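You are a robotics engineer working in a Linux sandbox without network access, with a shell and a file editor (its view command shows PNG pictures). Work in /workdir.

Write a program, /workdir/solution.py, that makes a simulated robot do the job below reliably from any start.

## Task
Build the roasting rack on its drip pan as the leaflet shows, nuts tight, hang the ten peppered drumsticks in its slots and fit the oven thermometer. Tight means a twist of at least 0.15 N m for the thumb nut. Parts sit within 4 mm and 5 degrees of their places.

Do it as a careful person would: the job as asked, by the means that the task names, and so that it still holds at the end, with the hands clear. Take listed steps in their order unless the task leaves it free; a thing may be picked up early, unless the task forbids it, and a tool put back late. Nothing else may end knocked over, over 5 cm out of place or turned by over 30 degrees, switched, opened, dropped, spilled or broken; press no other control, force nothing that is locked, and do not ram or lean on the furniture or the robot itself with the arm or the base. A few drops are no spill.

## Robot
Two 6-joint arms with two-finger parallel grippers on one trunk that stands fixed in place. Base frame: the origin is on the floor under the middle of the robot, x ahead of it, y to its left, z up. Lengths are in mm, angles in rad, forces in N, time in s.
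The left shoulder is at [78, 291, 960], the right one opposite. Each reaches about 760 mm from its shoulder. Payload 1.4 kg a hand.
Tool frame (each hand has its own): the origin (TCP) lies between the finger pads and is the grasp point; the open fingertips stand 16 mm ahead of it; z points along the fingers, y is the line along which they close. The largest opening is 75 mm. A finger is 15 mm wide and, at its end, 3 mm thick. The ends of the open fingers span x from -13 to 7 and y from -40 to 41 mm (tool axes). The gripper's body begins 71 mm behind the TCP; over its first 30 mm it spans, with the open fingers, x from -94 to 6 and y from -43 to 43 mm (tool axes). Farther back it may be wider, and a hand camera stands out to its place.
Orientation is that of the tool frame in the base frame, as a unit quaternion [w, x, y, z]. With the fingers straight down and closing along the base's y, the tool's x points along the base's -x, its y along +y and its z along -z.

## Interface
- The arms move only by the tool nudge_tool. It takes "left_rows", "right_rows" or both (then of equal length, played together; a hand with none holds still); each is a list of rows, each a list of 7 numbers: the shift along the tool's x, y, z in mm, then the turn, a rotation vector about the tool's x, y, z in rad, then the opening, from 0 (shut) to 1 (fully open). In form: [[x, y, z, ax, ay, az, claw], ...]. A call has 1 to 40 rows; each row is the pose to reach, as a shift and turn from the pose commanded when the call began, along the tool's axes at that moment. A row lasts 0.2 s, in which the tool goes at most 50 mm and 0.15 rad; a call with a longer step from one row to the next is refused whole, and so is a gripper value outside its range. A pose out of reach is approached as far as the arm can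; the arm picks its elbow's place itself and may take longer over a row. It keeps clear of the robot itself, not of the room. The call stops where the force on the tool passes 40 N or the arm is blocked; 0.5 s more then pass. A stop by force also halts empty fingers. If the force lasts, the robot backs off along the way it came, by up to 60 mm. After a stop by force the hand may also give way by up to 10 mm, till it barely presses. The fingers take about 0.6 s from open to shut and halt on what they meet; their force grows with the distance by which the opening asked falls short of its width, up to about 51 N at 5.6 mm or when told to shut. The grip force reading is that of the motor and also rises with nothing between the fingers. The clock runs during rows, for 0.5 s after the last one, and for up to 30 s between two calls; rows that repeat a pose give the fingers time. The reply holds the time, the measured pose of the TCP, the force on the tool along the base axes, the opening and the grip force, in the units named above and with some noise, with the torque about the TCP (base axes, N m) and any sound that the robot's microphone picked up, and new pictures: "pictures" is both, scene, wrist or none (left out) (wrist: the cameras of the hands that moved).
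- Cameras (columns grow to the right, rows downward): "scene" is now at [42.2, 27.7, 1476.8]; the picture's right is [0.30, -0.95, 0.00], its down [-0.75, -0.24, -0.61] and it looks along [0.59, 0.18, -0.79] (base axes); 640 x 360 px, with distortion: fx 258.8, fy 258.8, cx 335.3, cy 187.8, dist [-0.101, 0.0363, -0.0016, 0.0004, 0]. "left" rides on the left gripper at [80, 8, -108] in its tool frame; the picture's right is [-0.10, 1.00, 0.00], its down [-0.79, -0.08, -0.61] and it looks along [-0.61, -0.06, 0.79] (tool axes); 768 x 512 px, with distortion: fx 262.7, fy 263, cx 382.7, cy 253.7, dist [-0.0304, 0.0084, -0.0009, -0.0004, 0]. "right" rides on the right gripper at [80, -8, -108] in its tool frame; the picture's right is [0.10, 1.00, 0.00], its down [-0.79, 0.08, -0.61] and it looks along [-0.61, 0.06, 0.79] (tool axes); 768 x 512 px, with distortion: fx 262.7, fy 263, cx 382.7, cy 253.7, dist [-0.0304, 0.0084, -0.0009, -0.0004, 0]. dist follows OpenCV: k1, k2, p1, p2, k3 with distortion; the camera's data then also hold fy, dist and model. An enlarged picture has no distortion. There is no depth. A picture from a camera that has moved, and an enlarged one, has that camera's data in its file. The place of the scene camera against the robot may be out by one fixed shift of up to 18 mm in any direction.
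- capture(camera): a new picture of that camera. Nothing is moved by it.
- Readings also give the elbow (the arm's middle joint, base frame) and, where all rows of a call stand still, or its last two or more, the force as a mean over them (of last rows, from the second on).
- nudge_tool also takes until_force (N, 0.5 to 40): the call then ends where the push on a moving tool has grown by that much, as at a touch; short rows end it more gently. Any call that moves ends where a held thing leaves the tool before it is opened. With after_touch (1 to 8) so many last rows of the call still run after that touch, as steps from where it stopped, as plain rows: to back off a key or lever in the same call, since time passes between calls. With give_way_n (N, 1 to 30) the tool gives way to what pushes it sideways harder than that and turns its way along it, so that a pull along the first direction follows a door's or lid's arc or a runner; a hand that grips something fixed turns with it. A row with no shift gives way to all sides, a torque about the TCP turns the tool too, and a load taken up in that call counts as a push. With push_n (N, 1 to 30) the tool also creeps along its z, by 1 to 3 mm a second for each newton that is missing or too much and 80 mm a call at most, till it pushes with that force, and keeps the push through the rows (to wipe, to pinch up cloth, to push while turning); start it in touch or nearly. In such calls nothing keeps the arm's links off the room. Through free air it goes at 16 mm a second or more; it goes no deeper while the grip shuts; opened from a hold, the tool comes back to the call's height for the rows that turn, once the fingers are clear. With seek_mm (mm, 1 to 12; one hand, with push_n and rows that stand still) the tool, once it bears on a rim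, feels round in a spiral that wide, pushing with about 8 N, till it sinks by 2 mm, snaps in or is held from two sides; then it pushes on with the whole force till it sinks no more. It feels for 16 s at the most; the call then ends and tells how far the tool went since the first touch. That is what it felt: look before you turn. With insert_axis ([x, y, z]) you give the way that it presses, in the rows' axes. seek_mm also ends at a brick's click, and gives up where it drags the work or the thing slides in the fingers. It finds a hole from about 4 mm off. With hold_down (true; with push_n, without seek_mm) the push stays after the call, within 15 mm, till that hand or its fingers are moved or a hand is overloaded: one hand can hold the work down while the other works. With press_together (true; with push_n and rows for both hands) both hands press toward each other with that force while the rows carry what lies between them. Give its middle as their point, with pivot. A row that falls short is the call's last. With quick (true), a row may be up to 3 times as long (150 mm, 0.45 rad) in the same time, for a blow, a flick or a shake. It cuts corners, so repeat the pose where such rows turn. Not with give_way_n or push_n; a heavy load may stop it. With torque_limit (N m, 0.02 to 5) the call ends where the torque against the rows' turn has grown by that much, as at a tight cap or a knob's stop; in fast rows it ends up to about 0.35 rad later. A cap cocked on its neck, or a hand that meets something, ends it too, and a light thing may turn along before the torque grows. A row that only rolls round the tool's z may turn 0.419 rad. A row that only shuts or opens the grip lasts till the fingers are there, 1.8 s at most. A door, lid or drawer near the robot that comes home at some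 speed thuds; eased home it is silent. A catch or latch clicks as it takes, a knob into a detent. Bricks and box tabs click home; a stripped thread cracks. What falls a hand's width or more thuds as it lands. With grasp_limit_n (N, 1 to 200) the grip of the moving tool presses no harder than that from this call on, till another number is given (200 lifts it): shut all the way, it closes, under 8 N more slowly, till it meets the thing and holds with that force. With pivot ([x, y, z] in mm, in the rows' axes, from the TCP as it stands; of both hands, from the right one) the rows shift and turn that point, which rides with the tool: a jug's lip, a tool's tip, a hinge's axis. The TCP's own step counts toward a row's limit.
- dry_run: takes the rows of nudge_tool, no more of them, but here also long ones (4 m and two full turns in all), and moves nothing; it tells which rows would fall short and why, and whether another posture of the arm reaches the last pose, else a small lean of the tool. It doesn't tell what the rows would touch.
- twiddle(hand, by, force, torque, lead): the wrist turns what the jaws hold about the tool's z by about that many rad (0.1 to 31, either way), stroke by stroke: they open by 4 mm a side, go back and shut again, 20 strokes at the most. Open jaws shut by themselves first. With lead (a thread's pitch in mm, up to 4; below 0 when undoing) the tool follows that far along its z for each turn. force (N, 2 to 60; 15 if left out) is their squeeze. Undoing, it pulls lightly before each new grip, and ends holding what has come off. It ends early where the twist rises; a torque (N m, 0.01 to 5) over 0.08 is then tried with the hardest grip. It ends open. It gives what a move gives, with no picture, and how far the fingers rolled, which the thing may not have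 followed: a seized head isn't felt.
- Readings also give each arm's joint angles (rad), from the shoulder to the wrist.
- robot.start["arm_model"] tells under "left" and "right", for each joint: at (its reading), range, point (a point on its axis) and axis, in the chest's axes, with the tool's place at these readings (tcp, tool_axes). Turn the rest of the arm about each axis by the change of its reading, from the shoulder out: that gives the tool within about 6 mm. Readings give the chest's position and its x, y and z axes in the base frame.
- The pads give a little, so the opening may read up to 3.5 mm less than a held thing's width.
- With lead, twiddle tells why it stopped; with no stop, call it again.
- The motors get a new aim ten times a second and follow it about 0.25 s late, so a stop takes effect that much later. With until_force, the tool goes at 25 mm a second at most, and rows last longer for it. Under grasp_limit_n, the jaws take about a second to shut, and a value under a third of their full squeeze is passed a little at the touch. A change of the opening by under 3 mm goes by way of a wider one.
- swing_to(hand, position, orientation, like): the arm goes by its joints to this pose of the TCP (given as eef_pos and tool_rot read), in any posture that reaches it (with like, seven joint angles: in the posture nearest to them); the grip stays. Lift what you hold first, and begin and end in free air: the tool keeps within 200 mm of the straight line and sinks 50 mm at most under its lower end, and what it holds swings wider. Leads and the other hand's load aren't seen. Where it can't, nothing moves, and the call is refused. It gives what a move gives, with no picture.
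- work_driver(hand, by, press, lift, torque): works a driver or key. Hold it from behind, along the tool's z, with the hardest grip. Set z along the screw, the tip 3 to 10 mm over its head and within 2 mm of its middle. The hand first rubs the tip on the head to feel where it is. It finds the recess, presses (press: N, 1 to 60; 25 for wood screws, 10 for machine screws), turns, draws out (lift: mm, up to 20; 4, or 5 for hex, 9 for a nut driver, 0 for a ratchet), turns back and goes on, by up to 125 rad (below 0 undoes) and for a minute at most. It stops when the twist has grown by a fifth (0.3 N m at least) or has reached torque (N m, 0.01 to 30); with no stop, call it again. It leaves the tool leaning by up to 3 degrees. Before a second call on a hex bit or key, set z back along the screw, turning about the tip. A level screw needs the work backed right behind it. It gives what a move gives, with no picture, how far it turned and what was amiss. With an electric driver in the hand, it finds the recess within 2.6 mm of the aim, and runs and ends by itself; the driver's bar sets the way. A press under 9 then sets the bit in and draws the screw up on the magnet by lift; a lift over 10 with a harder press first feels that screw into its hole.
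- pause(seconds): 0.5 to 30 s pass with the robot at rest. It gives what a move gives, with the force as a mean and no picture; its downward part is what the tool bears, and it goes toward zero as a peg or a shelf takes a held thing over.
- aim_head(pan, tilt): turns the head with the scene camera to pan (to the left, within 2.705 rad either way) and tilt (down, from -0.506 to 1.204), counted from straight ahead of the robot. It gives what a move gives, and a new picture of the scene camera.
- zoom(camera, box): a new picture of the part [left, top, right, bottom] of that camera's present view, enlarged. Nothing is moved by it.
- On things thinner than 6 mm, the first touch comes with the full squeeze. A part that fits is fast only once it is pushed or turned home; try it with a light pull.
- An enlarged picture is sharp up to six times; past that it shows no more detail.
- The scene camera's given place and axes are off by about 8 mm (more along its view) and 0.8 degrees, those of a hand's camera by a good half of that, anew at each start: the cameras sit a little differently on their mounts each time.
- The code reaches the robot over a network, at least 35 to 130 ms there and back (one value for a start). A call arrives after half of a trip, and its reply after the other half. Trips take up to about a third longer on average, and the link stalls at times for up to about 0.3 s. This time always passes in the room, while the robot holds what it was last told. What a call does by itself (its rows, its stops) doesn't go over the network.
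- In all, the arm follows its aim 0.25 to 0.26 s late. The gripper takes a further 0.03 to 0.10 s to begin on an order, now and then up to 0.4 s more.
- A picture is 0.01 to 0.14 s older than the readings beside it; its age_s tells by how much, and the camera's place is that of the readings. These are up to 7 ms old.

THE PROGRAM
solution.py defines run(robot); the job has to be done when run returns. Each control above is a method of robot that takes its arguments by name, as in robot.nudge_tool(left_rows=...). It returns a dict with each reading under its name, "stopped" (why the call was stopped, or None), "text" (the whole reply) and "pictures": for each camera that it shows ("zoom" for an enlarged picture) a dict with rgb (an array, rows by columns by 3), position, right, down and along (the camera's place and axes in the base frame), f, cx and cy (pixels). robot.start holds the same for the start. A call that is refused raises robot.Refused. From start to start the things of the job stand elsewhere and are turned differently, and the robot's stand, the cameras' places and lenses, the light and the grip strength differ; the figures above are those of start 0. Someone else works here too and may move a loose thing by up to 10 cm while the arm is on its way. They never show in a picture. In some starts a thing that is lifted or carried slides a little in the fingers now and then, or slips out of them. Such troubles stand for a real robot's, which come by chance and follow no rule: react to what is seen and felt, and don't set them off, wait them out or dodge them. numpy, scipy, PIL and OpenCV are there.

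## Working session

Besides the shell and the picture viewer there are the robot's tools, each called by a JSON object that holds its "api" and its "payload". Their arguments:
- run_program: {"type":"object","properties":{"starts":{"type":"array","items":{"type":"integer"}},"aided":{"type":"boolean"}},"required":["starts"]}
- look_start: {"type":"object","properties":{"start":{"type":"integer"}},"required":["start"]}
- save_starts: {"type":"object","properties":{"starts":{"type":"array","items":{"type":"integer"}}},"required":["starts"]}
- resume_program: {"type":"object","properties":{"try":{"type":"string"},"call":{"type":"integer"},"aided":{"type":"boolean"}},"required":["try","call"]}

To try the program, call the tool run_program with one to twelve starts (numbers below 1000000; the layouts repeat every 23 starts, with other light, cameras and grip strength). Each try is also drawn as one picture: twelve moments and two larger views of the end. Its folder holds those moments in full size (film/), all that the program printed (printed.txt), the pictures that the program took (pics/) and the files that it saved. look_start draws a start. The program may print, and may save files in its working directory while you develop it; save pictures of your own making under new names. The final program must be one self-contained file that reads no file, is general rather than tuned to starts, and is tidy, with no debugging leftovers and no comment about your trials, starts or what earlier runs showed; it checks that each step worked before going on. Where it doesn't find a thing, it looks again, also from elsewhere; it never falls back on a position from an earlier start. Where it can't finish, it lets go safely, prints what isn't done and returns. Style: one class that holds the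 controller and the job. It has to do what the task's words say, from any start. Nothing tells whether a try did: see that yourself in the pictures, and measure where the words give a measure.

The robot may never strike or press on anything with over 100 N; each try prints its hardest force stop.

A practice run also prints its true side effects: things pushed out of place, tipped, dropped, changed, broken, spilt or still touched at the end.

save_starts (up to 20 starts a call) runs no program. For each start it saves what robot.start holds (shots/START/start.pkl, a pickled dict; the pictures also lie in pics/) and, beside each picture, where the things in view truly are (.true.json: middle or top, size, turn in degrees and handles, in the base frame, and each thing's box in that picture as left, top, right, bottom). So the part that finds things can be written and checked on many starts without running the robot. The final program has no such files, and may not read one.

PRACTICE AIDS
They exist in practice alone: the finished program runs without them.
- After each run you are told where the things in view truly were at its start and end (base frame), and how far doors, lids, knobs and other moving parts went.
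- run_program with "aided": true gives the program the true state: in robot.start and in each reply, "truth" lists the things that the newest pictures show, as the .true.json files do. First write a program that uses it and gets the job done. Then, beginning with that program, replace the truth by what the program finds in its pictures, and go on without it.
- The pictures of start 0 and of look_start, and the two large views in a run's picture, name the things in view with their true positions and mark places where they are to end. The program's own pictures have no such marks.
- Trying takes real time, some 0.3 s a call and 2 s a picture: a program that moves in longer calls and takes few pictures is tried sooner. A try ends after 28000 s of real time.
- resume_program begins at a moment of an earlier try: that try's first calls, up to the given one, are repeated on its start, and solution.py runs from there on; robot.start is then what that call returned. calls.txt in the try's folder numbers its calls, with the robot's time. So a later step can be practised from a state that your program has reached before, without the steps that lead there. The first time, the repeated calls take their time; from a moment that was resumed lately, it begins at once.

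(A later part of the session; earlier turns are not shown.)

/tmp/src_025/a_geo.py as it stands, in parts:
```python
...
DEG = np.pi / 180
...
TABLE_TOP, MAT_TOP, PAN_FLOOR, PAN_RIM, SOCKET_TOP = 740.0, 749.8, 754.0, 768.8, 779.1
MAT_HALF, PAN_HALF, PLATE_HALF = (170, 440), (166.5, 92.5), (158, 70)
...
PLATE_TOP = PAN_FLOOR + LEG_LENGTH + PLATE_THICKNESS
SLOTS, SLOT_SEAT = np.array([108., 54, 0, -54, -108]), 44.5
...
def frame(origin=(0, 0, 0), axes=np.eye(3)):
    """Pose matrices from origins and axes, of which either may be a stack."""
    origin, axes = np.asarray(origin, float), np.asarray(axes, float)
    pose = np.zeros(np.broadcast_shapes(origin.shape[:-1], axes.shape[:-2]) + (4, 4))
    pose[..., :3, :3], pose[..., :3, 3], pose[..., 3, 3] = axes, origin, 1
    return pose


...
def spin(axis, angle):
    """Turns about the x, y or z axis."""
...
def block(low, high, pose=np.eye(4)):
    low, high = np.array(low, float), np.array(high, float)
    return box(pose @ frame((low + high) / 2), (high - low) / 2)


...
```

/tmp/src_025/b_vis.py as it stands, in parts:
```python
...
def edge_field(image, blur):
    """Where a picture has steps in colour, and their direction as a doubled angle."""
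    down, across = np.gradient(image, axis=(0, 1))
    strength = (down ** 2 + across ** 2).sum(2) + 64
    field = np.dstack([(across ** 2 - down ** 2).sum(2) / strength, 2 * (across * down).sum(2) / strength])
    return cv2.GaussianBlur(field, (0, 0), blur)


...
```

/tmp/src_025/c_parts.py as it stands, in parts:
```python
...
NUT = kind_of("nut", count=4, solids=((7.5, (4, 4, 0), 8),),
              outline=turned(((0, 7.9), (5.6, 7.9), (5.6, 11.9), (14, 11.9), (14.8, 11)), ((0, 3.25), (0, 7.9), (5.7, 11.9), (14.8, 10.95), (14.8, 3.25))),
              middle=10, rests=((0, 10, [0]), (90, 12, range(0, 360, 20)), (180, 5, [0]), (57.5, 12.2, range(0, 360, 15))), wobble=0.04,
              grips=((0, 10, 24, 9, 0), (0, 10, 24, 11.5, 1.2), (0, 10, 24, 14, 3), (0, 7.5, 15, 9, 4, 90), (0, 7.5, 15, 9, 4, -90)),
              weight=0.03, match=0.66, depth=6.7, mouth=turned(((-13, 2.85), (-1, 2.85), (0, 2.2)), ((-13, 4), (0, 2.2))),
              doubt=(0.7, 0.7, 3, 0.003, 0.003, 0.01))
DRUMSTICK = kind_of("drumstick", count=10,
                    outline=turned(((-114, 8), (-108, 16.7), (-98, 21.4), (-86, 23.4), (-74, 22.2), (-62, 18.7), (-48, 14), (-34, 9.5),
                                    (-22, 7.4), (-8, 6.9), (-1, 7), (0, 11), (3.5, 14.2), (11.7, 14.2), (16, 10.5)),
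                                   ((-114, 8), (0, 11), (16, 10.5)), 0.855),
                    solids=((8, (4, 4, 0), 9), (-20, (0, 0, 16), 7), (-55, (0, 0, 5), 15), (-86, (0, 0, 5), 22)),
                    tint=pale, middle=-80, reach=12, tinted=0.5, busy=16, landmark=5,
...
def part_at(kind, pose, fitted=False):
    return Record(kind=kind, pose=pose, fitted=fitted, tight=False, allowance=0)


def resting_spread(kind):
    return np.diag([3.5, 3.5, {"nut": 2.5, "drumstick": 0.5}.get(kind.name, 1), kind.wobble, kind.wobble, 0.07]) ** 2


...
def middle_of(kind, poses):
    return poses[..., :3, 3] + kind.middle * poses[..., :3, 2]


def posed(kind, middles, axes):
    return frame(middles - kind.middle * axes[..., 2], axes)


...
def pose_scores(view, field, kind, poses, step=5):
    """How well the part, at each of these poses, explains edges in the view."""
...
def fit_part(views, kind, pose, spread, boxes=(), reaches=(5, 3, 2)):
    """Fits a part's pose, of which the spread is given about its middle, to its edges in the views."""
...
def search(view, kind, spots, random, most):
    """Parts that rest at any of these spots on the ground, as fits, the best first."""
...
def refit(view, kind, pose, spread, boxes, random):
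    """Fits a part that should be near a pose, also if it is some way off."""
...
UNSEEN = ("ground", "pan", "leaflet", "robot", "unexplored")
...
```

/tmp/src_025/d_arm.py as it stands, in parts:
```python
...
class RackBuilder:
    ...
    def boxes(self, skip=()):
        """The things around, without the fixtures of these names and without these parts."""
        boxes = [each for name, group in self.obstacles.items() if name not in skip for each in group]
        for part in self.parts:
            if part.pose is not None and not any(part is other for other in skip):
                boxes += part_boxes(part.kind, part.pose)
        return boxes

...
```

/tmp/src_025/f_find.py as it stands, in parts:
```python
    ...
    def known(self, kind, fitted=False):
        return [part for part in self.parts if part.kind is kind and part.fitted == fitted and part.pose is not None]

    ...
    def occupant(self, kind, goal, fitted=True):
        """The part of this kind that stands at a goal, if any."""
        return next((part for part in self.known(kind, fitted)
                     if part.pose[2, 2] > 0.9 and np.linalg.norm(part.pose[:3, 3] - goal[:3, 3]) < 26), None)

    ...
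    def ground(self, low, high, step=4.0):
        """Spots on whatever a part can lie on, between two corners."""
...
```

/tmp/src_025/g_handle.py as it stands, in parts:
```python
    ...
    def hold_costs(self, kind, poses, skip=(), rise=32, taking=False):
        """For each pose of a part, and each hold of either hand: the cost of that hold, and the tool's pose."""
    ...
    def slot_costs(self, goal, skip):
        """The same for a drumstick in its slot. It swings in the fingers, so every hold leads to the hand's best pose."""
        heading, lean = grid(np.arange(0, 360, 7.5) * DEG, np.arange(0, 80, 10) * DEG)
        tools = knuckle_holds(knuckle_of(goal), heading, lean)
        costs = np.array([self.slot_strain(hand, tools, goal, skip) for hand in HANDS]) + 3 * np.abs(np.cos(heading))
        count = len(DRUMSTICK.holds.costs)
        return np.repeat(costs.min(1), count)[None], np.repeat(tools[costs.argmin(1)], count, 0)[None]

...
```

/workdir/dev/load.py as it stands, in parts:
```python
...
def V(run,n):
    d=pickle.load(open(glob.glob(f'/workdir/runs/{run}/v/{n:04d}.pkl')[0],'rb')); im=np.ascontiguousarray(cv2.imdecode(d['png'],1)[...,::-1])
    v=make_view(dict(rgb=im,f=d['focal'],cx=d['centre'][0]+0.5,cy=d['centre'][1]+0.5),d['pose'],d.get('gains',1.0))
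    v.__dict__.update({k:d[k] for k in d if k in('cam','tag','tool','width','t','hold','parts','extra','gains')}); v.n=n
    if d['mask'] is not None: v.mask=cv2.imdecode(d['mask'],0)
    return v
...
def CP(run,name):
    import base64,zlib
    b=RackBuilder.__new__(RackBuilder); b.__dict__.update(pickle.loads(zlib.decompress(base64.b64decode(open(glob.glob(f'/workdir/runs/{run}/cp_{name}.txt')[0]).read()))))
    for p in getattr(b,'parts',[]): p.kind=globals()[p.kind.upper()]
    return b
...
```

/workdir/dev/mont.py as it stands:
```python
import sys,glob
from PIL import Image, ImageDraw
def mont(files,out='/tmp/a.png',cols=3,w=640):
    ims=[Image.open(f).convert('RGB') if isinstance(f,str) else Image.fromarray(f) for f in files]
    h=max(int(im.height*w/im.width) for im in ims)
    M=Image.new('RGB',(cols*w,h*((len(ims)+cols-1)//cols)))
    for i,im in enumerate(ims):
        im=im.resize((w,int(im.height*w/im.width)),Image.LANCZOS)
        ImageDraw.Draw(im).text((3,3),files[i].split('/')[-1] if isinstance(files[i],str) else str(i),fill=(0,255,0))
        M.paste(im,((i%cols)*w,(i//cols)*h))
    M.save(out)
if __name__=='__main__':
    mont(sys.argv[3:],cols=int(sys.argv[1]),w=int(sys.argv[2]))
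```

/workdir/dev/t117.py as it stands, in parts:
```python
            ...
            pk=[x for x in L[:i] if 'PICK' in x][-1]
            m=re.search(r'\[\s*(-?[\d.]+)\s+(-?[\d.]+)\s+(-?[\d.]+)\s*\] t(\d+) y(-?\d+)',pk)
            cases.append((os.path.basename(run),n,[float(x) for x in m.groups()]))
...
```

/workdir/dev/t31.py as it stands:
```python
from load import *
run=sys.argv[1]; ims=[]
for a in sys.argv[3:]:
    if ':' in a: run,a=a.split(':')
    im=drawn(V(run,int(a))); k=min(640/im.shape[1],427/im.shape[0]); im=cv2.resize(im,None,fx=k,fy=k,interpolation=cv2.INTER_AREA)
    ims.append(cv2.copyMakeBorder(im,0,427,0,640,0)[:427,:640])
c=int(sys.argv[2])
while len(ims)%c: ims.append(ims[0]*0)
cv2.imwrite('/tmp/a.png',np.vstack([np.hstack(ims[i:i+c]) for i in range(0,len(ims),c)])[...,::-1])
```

```bash
cd /workdir/runs; grep -v "stops so far" 025_start240/log.txt | grep -E "STEP nut|stock (nut|therm)|PICK.*(nut|therm)|close|hand found|aim_hand|RECOVER" | awk -F'[][ ]' '$2<=60 || $2>=200' | cut -c1-200; grep -v "stops so far" 025_start240/log.txt | awk -F'[][ ]' '$2>=378 && $2<=392' | cut -c1-330
```

```text
[19 14s] stock thermometer [ 293.2 -449.9  747. ] t180 y38
[19 14s] stock nut [ -41.6 -490.6  750.1] t1 y-130 [-175.8 -449.7  749.9] t2 y-149
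[48 94s]   close True [ -37.  -334.8  898.4] t1 y11
[213 346s] stock nut [  93.6 -393.3  759.8] t2 y127 [ -41.7 -490.9  750.1] t1 y-118 [-176.  -450.2  749.9] t1 y-137
[213 346s] stock thermometer [ 293.2 -449.8  747.1] t180 y65
[213 346s] PICK right nut [ -41.7 -490.9  750.1] t1 y-118 at 10.0 d9 h-4 l50 r0 -> [143.  45. 913.] t0 h29 l50 r0
[216 375s]   close True [ -46.3 -491.3  752.4] t0 y47
[391 790s] RECOVER <run_path>.Trouble: the left arm was stopped: it cannot get there ['insist', 'fit_with_checkpoints', 'fit', 'fit', 'tighten', 'test_stroke', 'test_stroke', 'swing_back', 'go_round',
[396 800s] STEP nut [143.  45. 907.]
[425 864s] RECOVER <run_path>.Trouble: the left arm was stopped: it cannot get there ['insist', 'fit_with_checkpoints', 'fit', 'fit', 'tighten', 'test_stroke', 'test_stroke', 'swing_back', 'go_round',
[430 874s] STEP nut [143.  45. 907.]
[453 914s] RECOVER <run_path>.Trouble: the left arm was stopped: stopped in row 4 (left hand): the held thing left the tool; the commanded pose is now the measured one ['insist', 'fit_with_checkpoints
[459 925s] STEP nut [143.  45. 907.]
[483 968s] RECOVER <run_path>.Trouble: the left arm was stopped: it cannot get there ['insist', 'fit_with_checkpoints', 'fit', 'fit', 'tighten', 'test_stroke', 'test_stroke', 'swing_back', 'go_round',
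[488 978s] STEP nut [143.  45. 907.]
[516 1027s] STEP nut [143. -45. 907.]
[530 1029s] stock nut [  93.6 -393.3  759.8] t2 y127 [-176.  -450.2  749.9] t1 y-137
[530 1029s] stock thermometer [ 293.2 -449.8  747.1] t180 y65
[530 1029s] PICK right nut [-176.  -450.2  749.9] t1 y-137 at 10.0 d9 h-91 l38 r1 -> [143. -45. 913.] t0 h14 l40 r0
[535 1036s]   close False [-181.7 -449.1  751.6] t59 y85
[535 1036s] PICK right nut [  93.6 -393.3  759.8] t2 y127 at 10.0 d9 h20 l40 r-1 -> [143. -45. 913.] t0 h14 l40 r0
[538 1044s]   close True [  89.7 -395.6  761.6] t0 y26
[650 1333s] STEP nut [-143.   45.  907.]
[664 1335s] stock nut [-181.7 -449.1  751.6] t59 y85
[664 1335s] stock thermometer [ 293.2 -449.8  747.1] t180 y65
[664 1335s] PICK right nut [-181.7 -449.1  751.6] t59 y85 at 10.0 d12 h76 l-28 r-13 -> [-143.   45.  913.] t0 h45 l29 r0
[669 1345s]   close True [-177.5 -449.8  749.6] t11 y179
[669 1345s] PICK right nut [-177.5 -449.8  749.6] t11 y179 at 10.0 d9 h11 l30 r-2 -> [-143.   45.  913.] t0 h45 l20 r0
[674 1352s]   close True [-182.3 -452.   755. ] t14 y-142
[808 1642s] STEP nut [-143.  -45.  907.]
[822 1644s] stock nut 
[822 1644s] stock thermometer [ 293.2 -449.8  747.1] t180 y65
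[823 1651s]   aim_hand [ 145. -387.  750.] right
[824 1651s]   hand found nut [ 181.5 -408.4  752.7] t60 y23
[824 1651s] PICK right nut [ 181.5 -408.4  752.7] t60 y23 at 10.0 d9 h30 l50 r13 -> [ -90. -380.  762.] t90 h-90 l20 r0
[829 1666s] RECOVER <run_path>.Trouble: a nut is no longer where it was ['insist', 'fit_with_checkpoints', 'fit', 'fit', 'push_in', 'bring', 'reach_for', 'reach_for', 'close_look', 'close_look']
[832 1675s] STEP nut [-143.  -45.  907.]
[846 1676s] stock nut 
[846 1676s] stock thermometer [ 293.2 -449.8  747.1] t180 y65
[847 1683s]   aim_hand [ 181. -408.  753.] right
[848 1683s]   hand found nut [ 185.9 -408.4  749.7] t3 y22
[848 1683s] PICK right nut [ 185.9 -408.4  749.7] t3 y22 at 10.0 d9 h-19 l37 r-1 -> [-143.  -45.  913.] t0 h45 l40 r0
[853 1688s] RECOVER <run_path>.Trouble: a nut is no longer where it was ['insist', 'fit_with_checkpoints', 'fit', 'fit', 'push_in', 'bring', 'reach_for', 'reach_for', 'close_look', 'close_look']
[856 1696s] STEP nut [-143.  -45.  907.]
[870 1697s] stock nut 
[870 1697s] stock thermometer [ 293.2 -449.8  747.1] t180 y65
[871 1704s]   aim_hand [ 181. -408.  753.] right
[872 1704s]   hand found nut [ 185.9 -407.   749.9] t2 y9
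[872 1704s] PICK right nut [ 185.9 -407.   749.9] t2 y9 at 10.0 d9 h-18 l37 r-1 -> [-143.  -45.  913.] t0 h45 l40 r0
[877 1709s] RECOVER <run_path>.Trouble: a nut is no longer where it was ['insist', 'fit_with_checkpoints', 'fit', 'fit', 'push_in', 'bring', 'reach_for', 'reach_for', 'close_look', 'close_look']
[880 1717s] STEP nut [-143.  -45.  907.]
[894 1719s] stock nut 
[894 1719s] stock thermometer [ 293.2 -449.8  747.1] t180 y65
[895 1725s]   aim_hand [ 181. -408.  753.] right
[896 1725s]   hand found nut [ 185.2 -407.   750.8] t3 y36
[896 1725s] PICK right thermometer [ 293.2 -449.8  747.1] t180 y65 at 8.0 d11 h3 l70 r0 -> [-120. -433.  772.] t90 h-90 l-19 r0
[901 1753s]   close True [ 290.1 -451.2  746. ] t179 y-41
[915 1782s] RECOVER <run_path>.Trouble: no nut is within reach ['insist', 'fit_with_checkpoints', 'fit', 'fit', 'push_in', 'bring', 'next_move', 'clearing_move']
[918 1787s] STEP nut [-143.  -45.  907.]
[932 1788s] stock nut 
[932 1788s] stock thermometer [-120.  -360.   771.8] t90 y90
[933 1795s]   aim_hand [ 186. -408.  750.] right
[934 1795s]   hand found nut [ 181.4 -408.3  751.8] t92 y180
[934 1795s] PICK right nut [ 181.4 -408.3  751.8] t92 y180 at 10.0 d11 h0 l31 r0 -> [-143.  -45.  913.] t0 h-90 l-59 r0
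[939 1808s] RECOVER <run_path>.Trouble: a nut is no longer where it was ['insist', 'fit_with_checkpoints', 'fit', 'fit', 'push_in', 'bring', 'reach_for', 'reach_for', 'close_look', 'close_look']
[942 1816s] STEP nut [-143.  -45.  907.]
[956 1817s] stock nut 
[956 1817s] stock thermometer [-120.  -360.   771.8] t90 y90
[957 1825s]   aim_hand [ 186. -407.  750.] right
[958 1825s]   hand found nut [ 187.1 -405.9  750.8] t2 y-25
[958 1825s] PICK right nut [ 187.1 -405.9  750.8] t2 y-25 at 10.0 d9 h16 l38 r1 -> [-143.  -45.  913.] t0 h45 l40 r0
[963 1830s]   close False [ 183.1 -408.4  750.9] t5 y31
[963 1830s] RECOVER <run_path>.Trouble: no nut is within reach ['insist', 'fit_with_checkpoints', 'fit', 'fit', 'push_in', 'bring', 'next_move', 'clearing_move']
[966 1839s] STEP nut [-143.  -45.  907.]
[980 1841s] stock nut 
[980 1841s] stock thermometer [-120.  -360.   771.8] t90 y90
[981 1848s]   aim_hand [ 185. -407.  751.] right
[983 1854s]   aim_hand [ 185. -407.  751.] right
[986 1856s]   hand found nut [ 178.7 -408.4  753. ] t55 y-34
[986 1856s] RECOVER <run_path>.Trouble: no nut is within reach ['insist', 'fit_with_checkpoints', 'fit', 'fit', 'push_in', 'bring', 'next_move', 'clearing_move']
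[989 1863s] STEP nut [-143.  -45.  907.]
[1003 1864s] stock nut 
[1003 1864s] stock thermometer [-120.  -360.   771.8] t90 y90
[1004 1872s]   aim_hand [ 181. -408.  752.] right
[1005 1872s]   hand found nut [ 187.4 -405.8  750.4] t4 y-16
[1005 1872s] PICK right nut [ 187.4 -405.8  750.4] t4 y-16 at 10.0 d9 h-21 l36 r0 -> [-143.  -45.  913.] t0 h45 l40 r0
[1010 1878s]   close False [ 173.4 -407.6  758.6] t60 y162
[1010 1878s] PICK right nut [ 173.4 -407.6  758.6] t60 y162 at 10.0 d14 h-26 l28 r12 -> [ -30. -520.  740.] t0 h-135 l-30 r0
[1015 1895s]   close False [ 180.3 -411.   752.4] t56 y8
[1015 1895s] PICK right nut [ 180.3 -411.   752.4] t56 y8 at 10.0 d9 h16 l45 r12 -> [ -25. -511.  752.] t90 h-120 l10 r0
[1018 1911s] RECOVER <run_path>.Trouble: a nut is no longer where it was ['insist', 'fit_with_checkpoints', 'fit', 'fit', 'push_in', 'bring', 'reach_for', 'reach_for', 'close_look', 'close_look']
[380 770s]   ! nudge_tool ['stopped in row 7 (left hand): the held thing left the tool; the commanded pose is now the measured one']
[382 773s]   run 913.3>908.2 49 T15 l0 a1 w23 | T9 l-0 a1 w23 | T11 l0 a1 w22 | T11 l0 a0 w21 | T11 l0 a1 w21 | T28 l1 a0 w22 | T-14 l0 a1 w42
[384 778s]   settle 2 [-0.2 -1.7 -0.7]
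[387 783s]   test 0.23 z 1.18 drift [-3.4  1.6] T35 l2 a2 w22
[391 790s]   ! nudge_tool ["left hand out of reach, approached as far as the arm can: row 1 (row 1: the arm can't take that pose from this posture; short by 0.0 mm and 0.052 rad)"]
[391 790s] RECOVER <run_path>.Trouble: the left arm was stopped: it cannot get there ['insist', 'fit_with_checkpoints', 'fit', 'fit', 'tighten', 'test_stroke', 'test_stroke', 'swing_back', 'go_round', 'go_round', 'follow', 'send']
```

```bash
cd /workdir/dev; python t31.py 025_start240 3 824 828 829 848 852 853 1009 1010 1018 && cp /tmp/a.png /tmp/a1.png
cat > t120.py <<'E'
from load import *
b=CP('025_start239','nuts'); print(b.site[:3,3],b.arms['left'].errors[30:33],b.arms['right'].errors[30:33])
for a in b.arms.values(): a.spurned=[]
D=[p for p in b.parts if p.kind is DRUMSTICK]; print([middle_of(DRUMSTICK,p.pose).round() for p in D])
v=V('025_start239',1010); b.parts=[part_at(globals()[n.upper()],p,fitted=p[2,3]>800 or n=='leg') for n,p in v.parts]
print([(p.kind.name,p.pose[:3,3].round()) for p in b.parts if p.kind in(DRUMSTICK,NUT)])
for part in b.known(DRUMSTICK):
    (c,),_=b.hold_costs(DRUMSTICK,part.pose[None],(part,),taking=True); print(middle_of(DRUMSTICK,part.pose).round(),c.reshape(-1,36).min(1).round(0))
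for x in SLOTS:
    goal=frame((x,SLOT_SEAT,PLATE_TOP),spin(2,np.pi/2)); o=b.occupant(DRUMSTICK,goal); print(x,b.slot_costs(goal,(o,))[0][0][[0,-1]])
E
python t120.py; grep -v "stops so far" ../runs/025_start239/log.txt | grep -E "stock nut|PICK.*nut|close.*\[.*7[456]|STEP nut|fitted nut" | cut -c1-200 | tail -30
```

```text
[500.36  25.86   0.  ] [ 9.8  -7.59 -0.53] [ 5.42 -4.89  4.42]
[array([  -3., -232.,  768.]), array([-143.,  231.,  768.]), array([-140., -232.,  768.]), array([ -62., -232.,  768.]), array([-64., 231., 768.]), array([ -2., 231., 768.]), array([  75., -232.,  768.]), array([ 75., 231., 768.]), array([ 134., -232.,  768.]), array([134., 232., 768.])]
[('drumstick', array([  0.,  44., 907.])), ('drumstick', array([108.,  44., 907.])), ('drumstick', array([ 54.,  44., 907.])), ('nut', array([143.,  45., 907.])), ('nut', array([-143.,  -45.,  907.])), ('nut', array([143., -45., 907.])), ('nut', array([-143.,   45.,  907.]))]
108.0 [5.15  inf]
54.0 [3.81 8.15]
0.0 [2.35 5.27]
-54.0 [inf inf]
-108.0 [inf inf]
[255 467s] stock nut [   1.3 -497.2  750.1] t0 y-98 [-151.6 -479.9  744.9] t179 y122 [ -74.2 -434.7  760. ] t2 y133 [-175.6 -401.5  752.6] t62 y0
[255 467s] PICK right nut [   1.3 -497.2  750.1] t0 y-98 at 10.0 d11 h-20 l19 r0 -> [-100.    0.  907.] t0 h45 l20 r0
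[260 486s]   close True [  -1.5 -499.1  747.5] t0 y63
[270 507s] PICK left nut [-100.    0.  917.] t0 y0 at 10.0 d12 h-45 l50 r0 -> [143.  45. 913.] t0 h-15 l50 r0
[326 612s]   fitted nut scene 0.50 [143.6  45.9 913.7] off [0.6 0.9 0.4] [-0. -0. -0.] TRUE []
[417 890s]   fitted nut scene 0.50 [143.5  45.1 907.5] off [0.5 0.1 0.5] [ 0. -0. -0.] TRUE []
[417 890s] STEP nut [143. -45. 907.]
[417 890s] PICK right nut [-175.6 -401.5  752.6] t62 y0 at 10.0 d14 h0 l-12 r0 -> [143. -45. 913.] t0 h29 l50 r0
[420 906s]   close False [-118.4 -293.8  760.7] t2 y-131
[420 906s] PICK right nut [ -74.2 -434.7  760. ] t2 y133 at 10.0 d9 h53 l49 r-1 -> [143. -45. 913.] t0 h29 l50 r0
[425 923s]   close True [ -80.7 -438.6  758.4] t1 y34
[480 1009s]   fitted nut scene 0.50 [142.6 -44.4 912.7] off [-0.4  0.6 -0.6] [-0. -0.  0.] TRUE []
[602 1332s]   fitted nut scene 0.49 [143.1 -43.5 907.2] off [0.1 1.5 0.2] [-0. -0. -0.] TRUE []
[602 1332s] STEP nut [-143.   45.  907.]
[602 1332s] PICK right nut [-118.4 -293.8  760.7] t2 y-131 at 10.0 d9 h30 l21 r0 -> [-143.   45.  913.] t0 h45 l20 r0
[605 1337s]   close True [-117.2 -295.1  761.5] t0 y176
[628 1371s]   fitted nut scene 0.56 [-144.6   44.3  912.8] off [-1.6 -0.7 -0.5] [ 0. -0. -0.] TRUE []
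[711 1555s]   fitted nut scene 0.52 [-143.3   45.7  907.1] off [-0.3  0.7  0.1] [-0. -0. -0.] TRUE []
[711 1555s] STEP nut [-143.  -45.  907.]
[711 1555s] PICK right nut [-151.6 -479.9  744.9] t179 y122 at 10.0 d14 h-55 l38 r0 -> [ -90. -370.  762.] t90 h-90 l-40 r0
[714 1570s]   close True [-154.8 -478.3  747. ] t180 y169
[727 1593s] PICK right nut [ -90.  -360.   761.8] t90 y90 at 10.0 d9 h-90 l0 r0 -> [-115. -511.  752.] t90 h59 l0 r0
[730 1603s]   close True [ -84.3 -359.8  764.9] t90 y90
[742 1624s] PICK right nut [-120. -520.  752.] t90 y-120 at 10.0 d9 h-120 l-30 r0 -> [-143.  -45.  913.] t0 h45 l59 r0
[748 1642s]   close True [-124.2 -522.5  750.6] t90 y-120
[830 1780s]   fitted nut scene 0.57 [-142.5  -44.6  914.1] off [0.5 0.4 0.8] [ 0. -0.  0.] TRUE []
[911 1980s]   fitted nut scene 0.53 [-143.6  -44.4  907.3] off [-0.6  0.6  0.3] [-0. -0. -0.] TRUE []
[915 1988s]   close True [ -2.4 231.  768.3] t94 y-89
[964 2083s]   close True [ 75.7 231.6 768.3] t94 y-95
[990 2132s]   close True [-143.6  232.4  768.8] t95 y-87
```

View /tmp/a1.png

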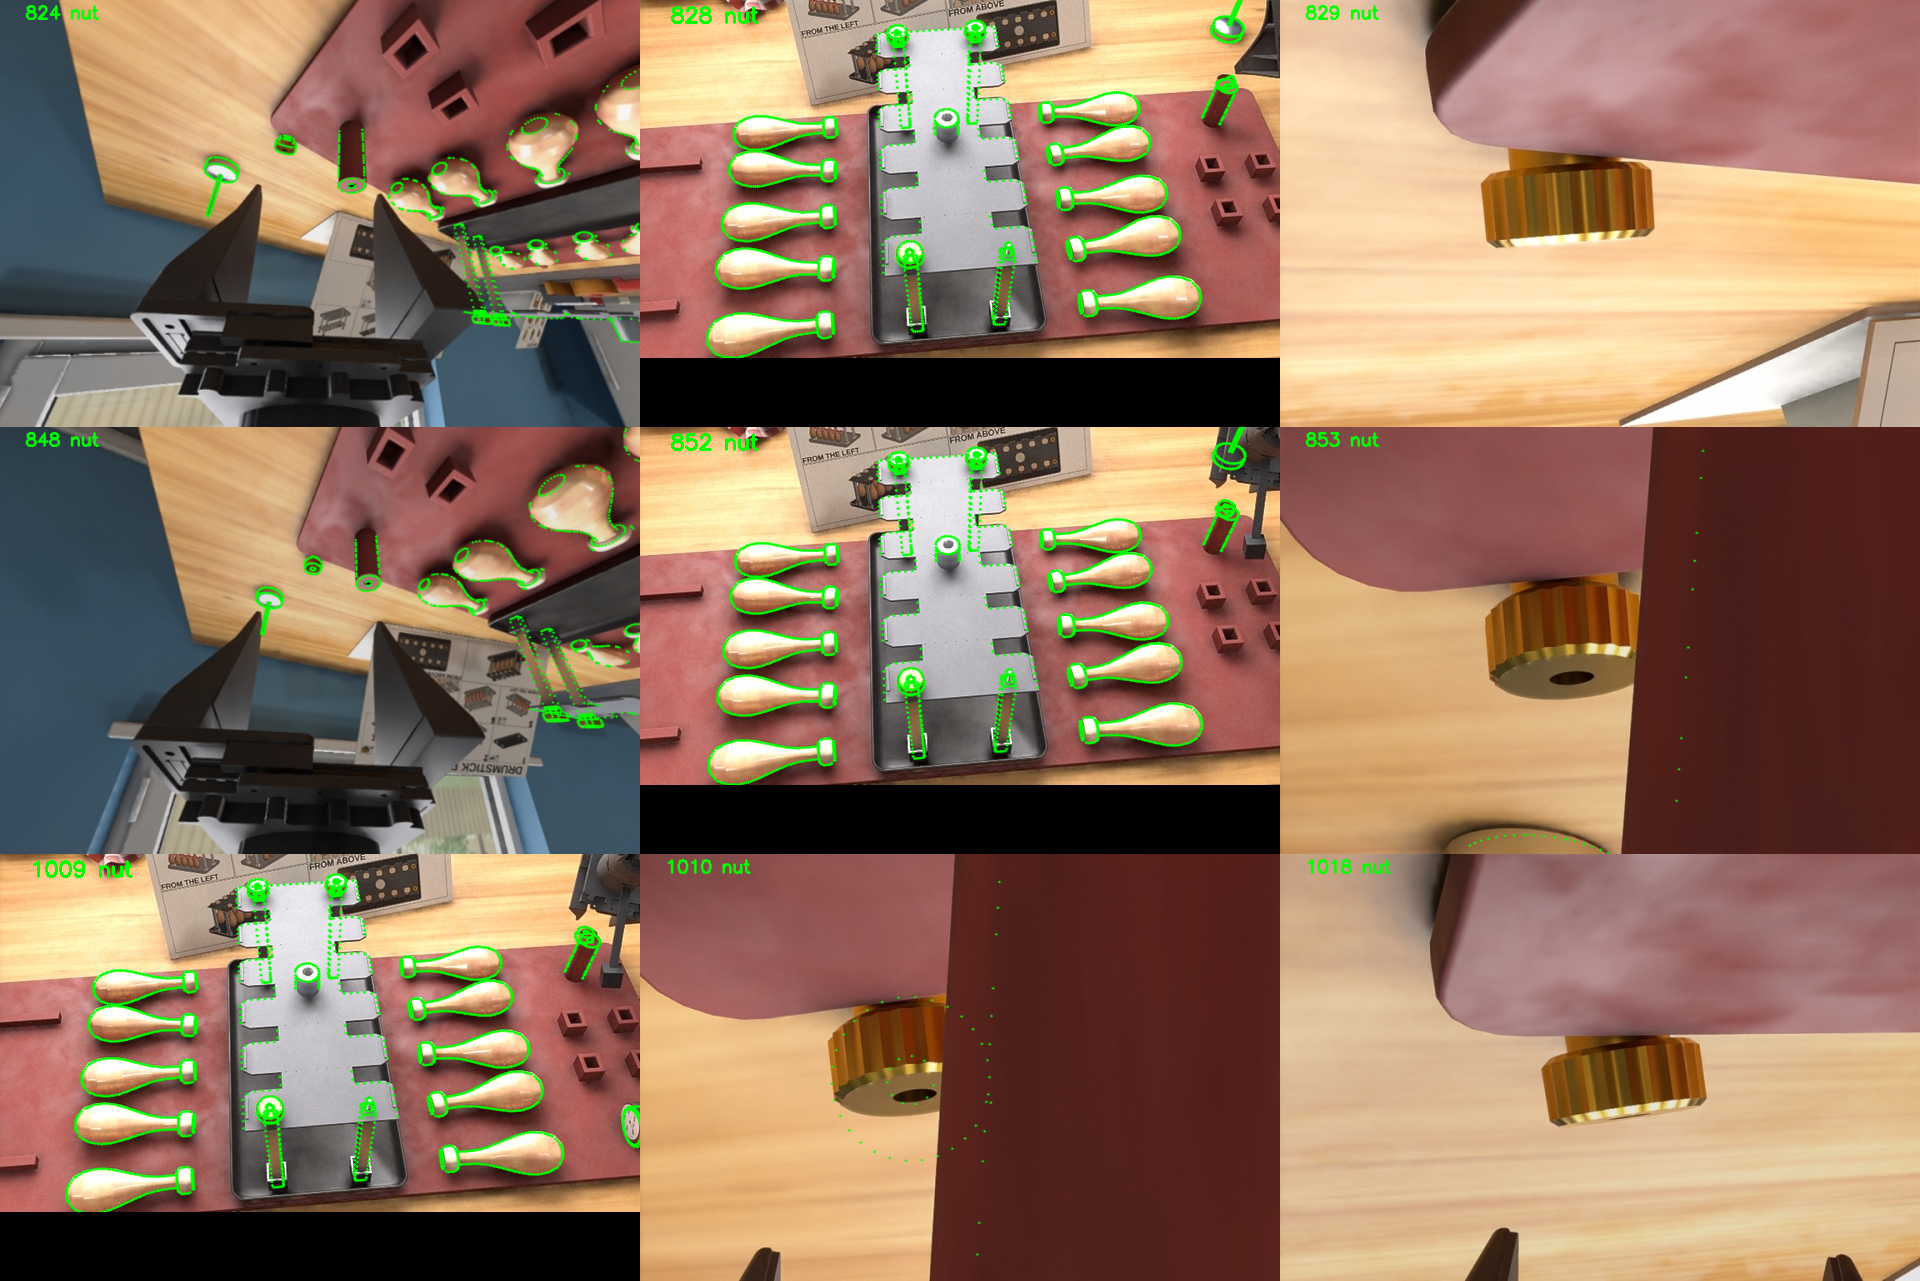

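```bash
cd /workdir/dev; cat > t121.py <<'E'
from load import *
v=V('025_start239',1010); print([(n,middle_of(globals()[n.upper()],p).round(),round(p[2,2],2)) for n,p in v.parts if n not in('drumstick','leg')])
import re
run='025_start240'
b=CP(run,'plate')
L=[l for l in open('../runs/'+run+'/log.txt') if 'PICK' in l and ' nut ' in l]
mat=[block((*np.negative(MAT_HALF),700),(*MAT_HALF,MAT_TOP-1),b.mat)]
for n in (829,853,877,939,963,1010,1015,1018):
    l=[x for x in L if int(x[1:].split()[0])<n][-1]
    x,y,z,t,yaw=[float(q) for q in re.search(r'\[\s*(-?[\d.]+)\s+(-?[\d.]+)\s+(-?[\d.]+)\s*\] t(\d+) y(-?\d+)',l).groups()]
    near=V(run,n); pose=posed(NUT,np.array([x,y,z]),spin(2,yaw*DEG)@spin(1,t*DEG)); middle=middle_of(NUT,pose)
    for extra in ([],mat):
        around=b.boxes(skip=UNSEEN+tuple(b.known(NUT)))+extra; rnd=np.random.default_rng(0)
        fits=[refit(near,NUT,pose,resting_spread(NUT),around,rnd)]
        spots=b.ground(middle-14,middle+14,2)
        fits+=search(near,NUT,spots,rnd,1)
        if extra: fits=[fits[0]]+[fit_part([near],NUT,f.pose,resting_spread(NUT),around) for f in fits[1:]]
        scores=pose_scores(near,edge_field(near.soft,near.scale),NUT,np.array([f.pose for f in fits]),2.5)
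        print(n,len(extra),' | '.join('%s t%d h%d sh%.2f sc%.2f'%(middle_of(NUT,f.pose).round(),np.arccos(f.pose[2,2])/DEG,f.hits,f.share,s) for f,s in zip(fits,scores)))
E
python t121.py; grep -v "stops so far" ../runs/025_start239/log.txt | grep -E "stock therm|hand found"; grep -n "def in_sight" -A16 ../src/*.py
```

```text
[('plate', array([  0.,   0., 907.]), np.float64(1.0)), ('post', array([ 117., -367.,  818.]), np.float64(1.0)), ('nut', array([143.,  45., 917.]), np.float64(1.0)), ('nut', array([-143.,  -45.,  917.]), np.float64(1.0)), ('nut', array([143., -45., 917.]), np.float64(1.0)), ('thermometer', array([-79.,  73., 929.]), np.float64(-0.12)), ('nut', array([-143.,   45.,  917.]), np.float64(1.0))]
829 0 [ 180. -409.  754.] t55 h16 sh0.26 sc0.04 | [ 185. -412.  752.] t92 h25 sh0.46 sc0.13 | [ 185. -412.  753.] t87 h23 sh0.38 sc0.12
829 1 [ 178. -409.  754.] t61 h11 sh0.23 sc0.04 | [ 186. -411.  751.] t95 h17 sh0.35 sc0.12 | [ 180. -416.  754.] t91 h27 sh0.52 sc0.11
853 0 [ 184. -409.  751.] t1 h19 sh0.36 sc0.08 | [ 182. -412.  754.] t86 h28 sh0.47 sc0.16
853 1 [ 182. -409.  753.] t2 h17 sh0.38 sc0.08 | [ 181. -412.  755.] t84 h25 sh0.44 sc0.16
877 0 [ 192. -412.  744.] t12 h28 sh0.47 sc0.19 | [ 182. -408.  755.] t89 h25 sh0.51 sc0.22 | [ 186. -404.  753.] t90 h28 sh0.53 sc0.20
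877 1 [ 193. -412.  744.] t13 h25 sh0.54 sc0.20 | [ 179. -407.  757.] t89 h21 sh0.46 sc0.24 | [ 187. -404.  752.] t90 h25 sh0.49 sc0.19
939 0 [ 182. -408.  752.] t92 h21 sh0.39 sc0.16 | [ 178. -410.  753.] t55 h32 sh0.51 sc0.21
939 1 [ 179. -409.  753.] t90 h21 sh0.45 sc0.15 | [ 178. -410.  753.] t54 h30 sh0.61 sc0.22
963 0 [ 186. -406.  750.] t3 h23 sh0.38 sc0.09 | [ 182. -408.  753.] t88 h24 sh0.39 sc0.17 | [ 185. -406.  752.] t91 h21 sh0.37 sc0.12
963 1 [ 188. -405.  748.] t3 h23 sh0.41 sc0.09 | [ 179. -409.  755.] t91 h19 sh0.35 sc0.17 | [ 187. -406.  750.] t94 h19 sh0.36 sc0.16
1010 0 [ 192. -416.  746.] t10 h21 sh0.44 sc0.08 | [ 184. -412.  752.] t90 h27 sh0.52 sc0.16
1010 1 [ 184. -404.  750.] t7 h11 sh0.48 sc0.01 | [ 181. -412.  752.] t94 h9 sh0.35 sc0.05
1015 0 [ 183. -412.  752.] t53 h22 sh0.42 sc0.13 | [ 176. -410.  755.] t56 h36 sh0.59 sc0.17
1015 1 [ 173. -408.  759.] t59 h13 sh0.26 sc0.11 | [ 176. -410.  755.] t56 h37 sh0.69 sc0.17
1018 0 [ 178. -411.  754.] t54 h18 sh0.31 sc0.07 | [ 189. -406.  754.] t91 h24 sh0.43 sc0.10
1018 1 [ 179. -410.  754.] t54 h15 sh0.34 sc0.07 | [ 188. -407.  754.] t92 h20 sh0.36 sc0.10
[13 13s] stock thermometer 
[239 425s] stock thermometer [-78.7  73.3 929.1] t97 y-89
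[255 467s] stock thermometer [-78.7  73.3 929.1] t97 y-89
[1057 2237s]   hand found drumstick [-142.1 -233.4  768.2] t93 y87
[1075 2264s]   hand found drumstick [131.7 233.6 768. ] t93 y-86
[1091 2291s]   hand found drumstick [ -63.8 -231.1  768.2] t93 y93
[1091 2291s]   hand found drumstick [  -4.1 -231.3  768.3] t93 y87
[1107 2317s]   hand found drumstick [134.3 232.9 767.7] t93 y-87
[1123 2342s]   hand found drumstick [ -62.9 -232.3  768.3] t93 y94
../src/a_geo.py:277:def in_sight(eye, points, boxes):
../src/a_geo.py-278-    """Which points no box hides from the eye."""
../src/a_geo.py-279-    if not len(boxes):
../src/a_geo.py-280-        return np.ones(len(points), bool)
../src/a_geo.py-281-    into, reach = np.array([each.into for each in boxes]), np.array([[each.half + each.radius] for each in boxes])
../src/a_geo.py-282-    start = placed(into, [eye])
../src/a_geo.py-283-    span = placed(into, points) - start + 1e-9
../src/a_geo.py-284-    first, second = (-reach - start) / span, (reach - start) / span
../src/a_geo.py-285-    enter, leave = np.minimum(first, second).max(2), np.maximum(first, second).min(2)
../src/a_geo.py-286-    return ~((enter < leave) & (leave > 0) & (enter < 1 - 4 / np.linalg.norm(span, axis=2))).any(0)
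```

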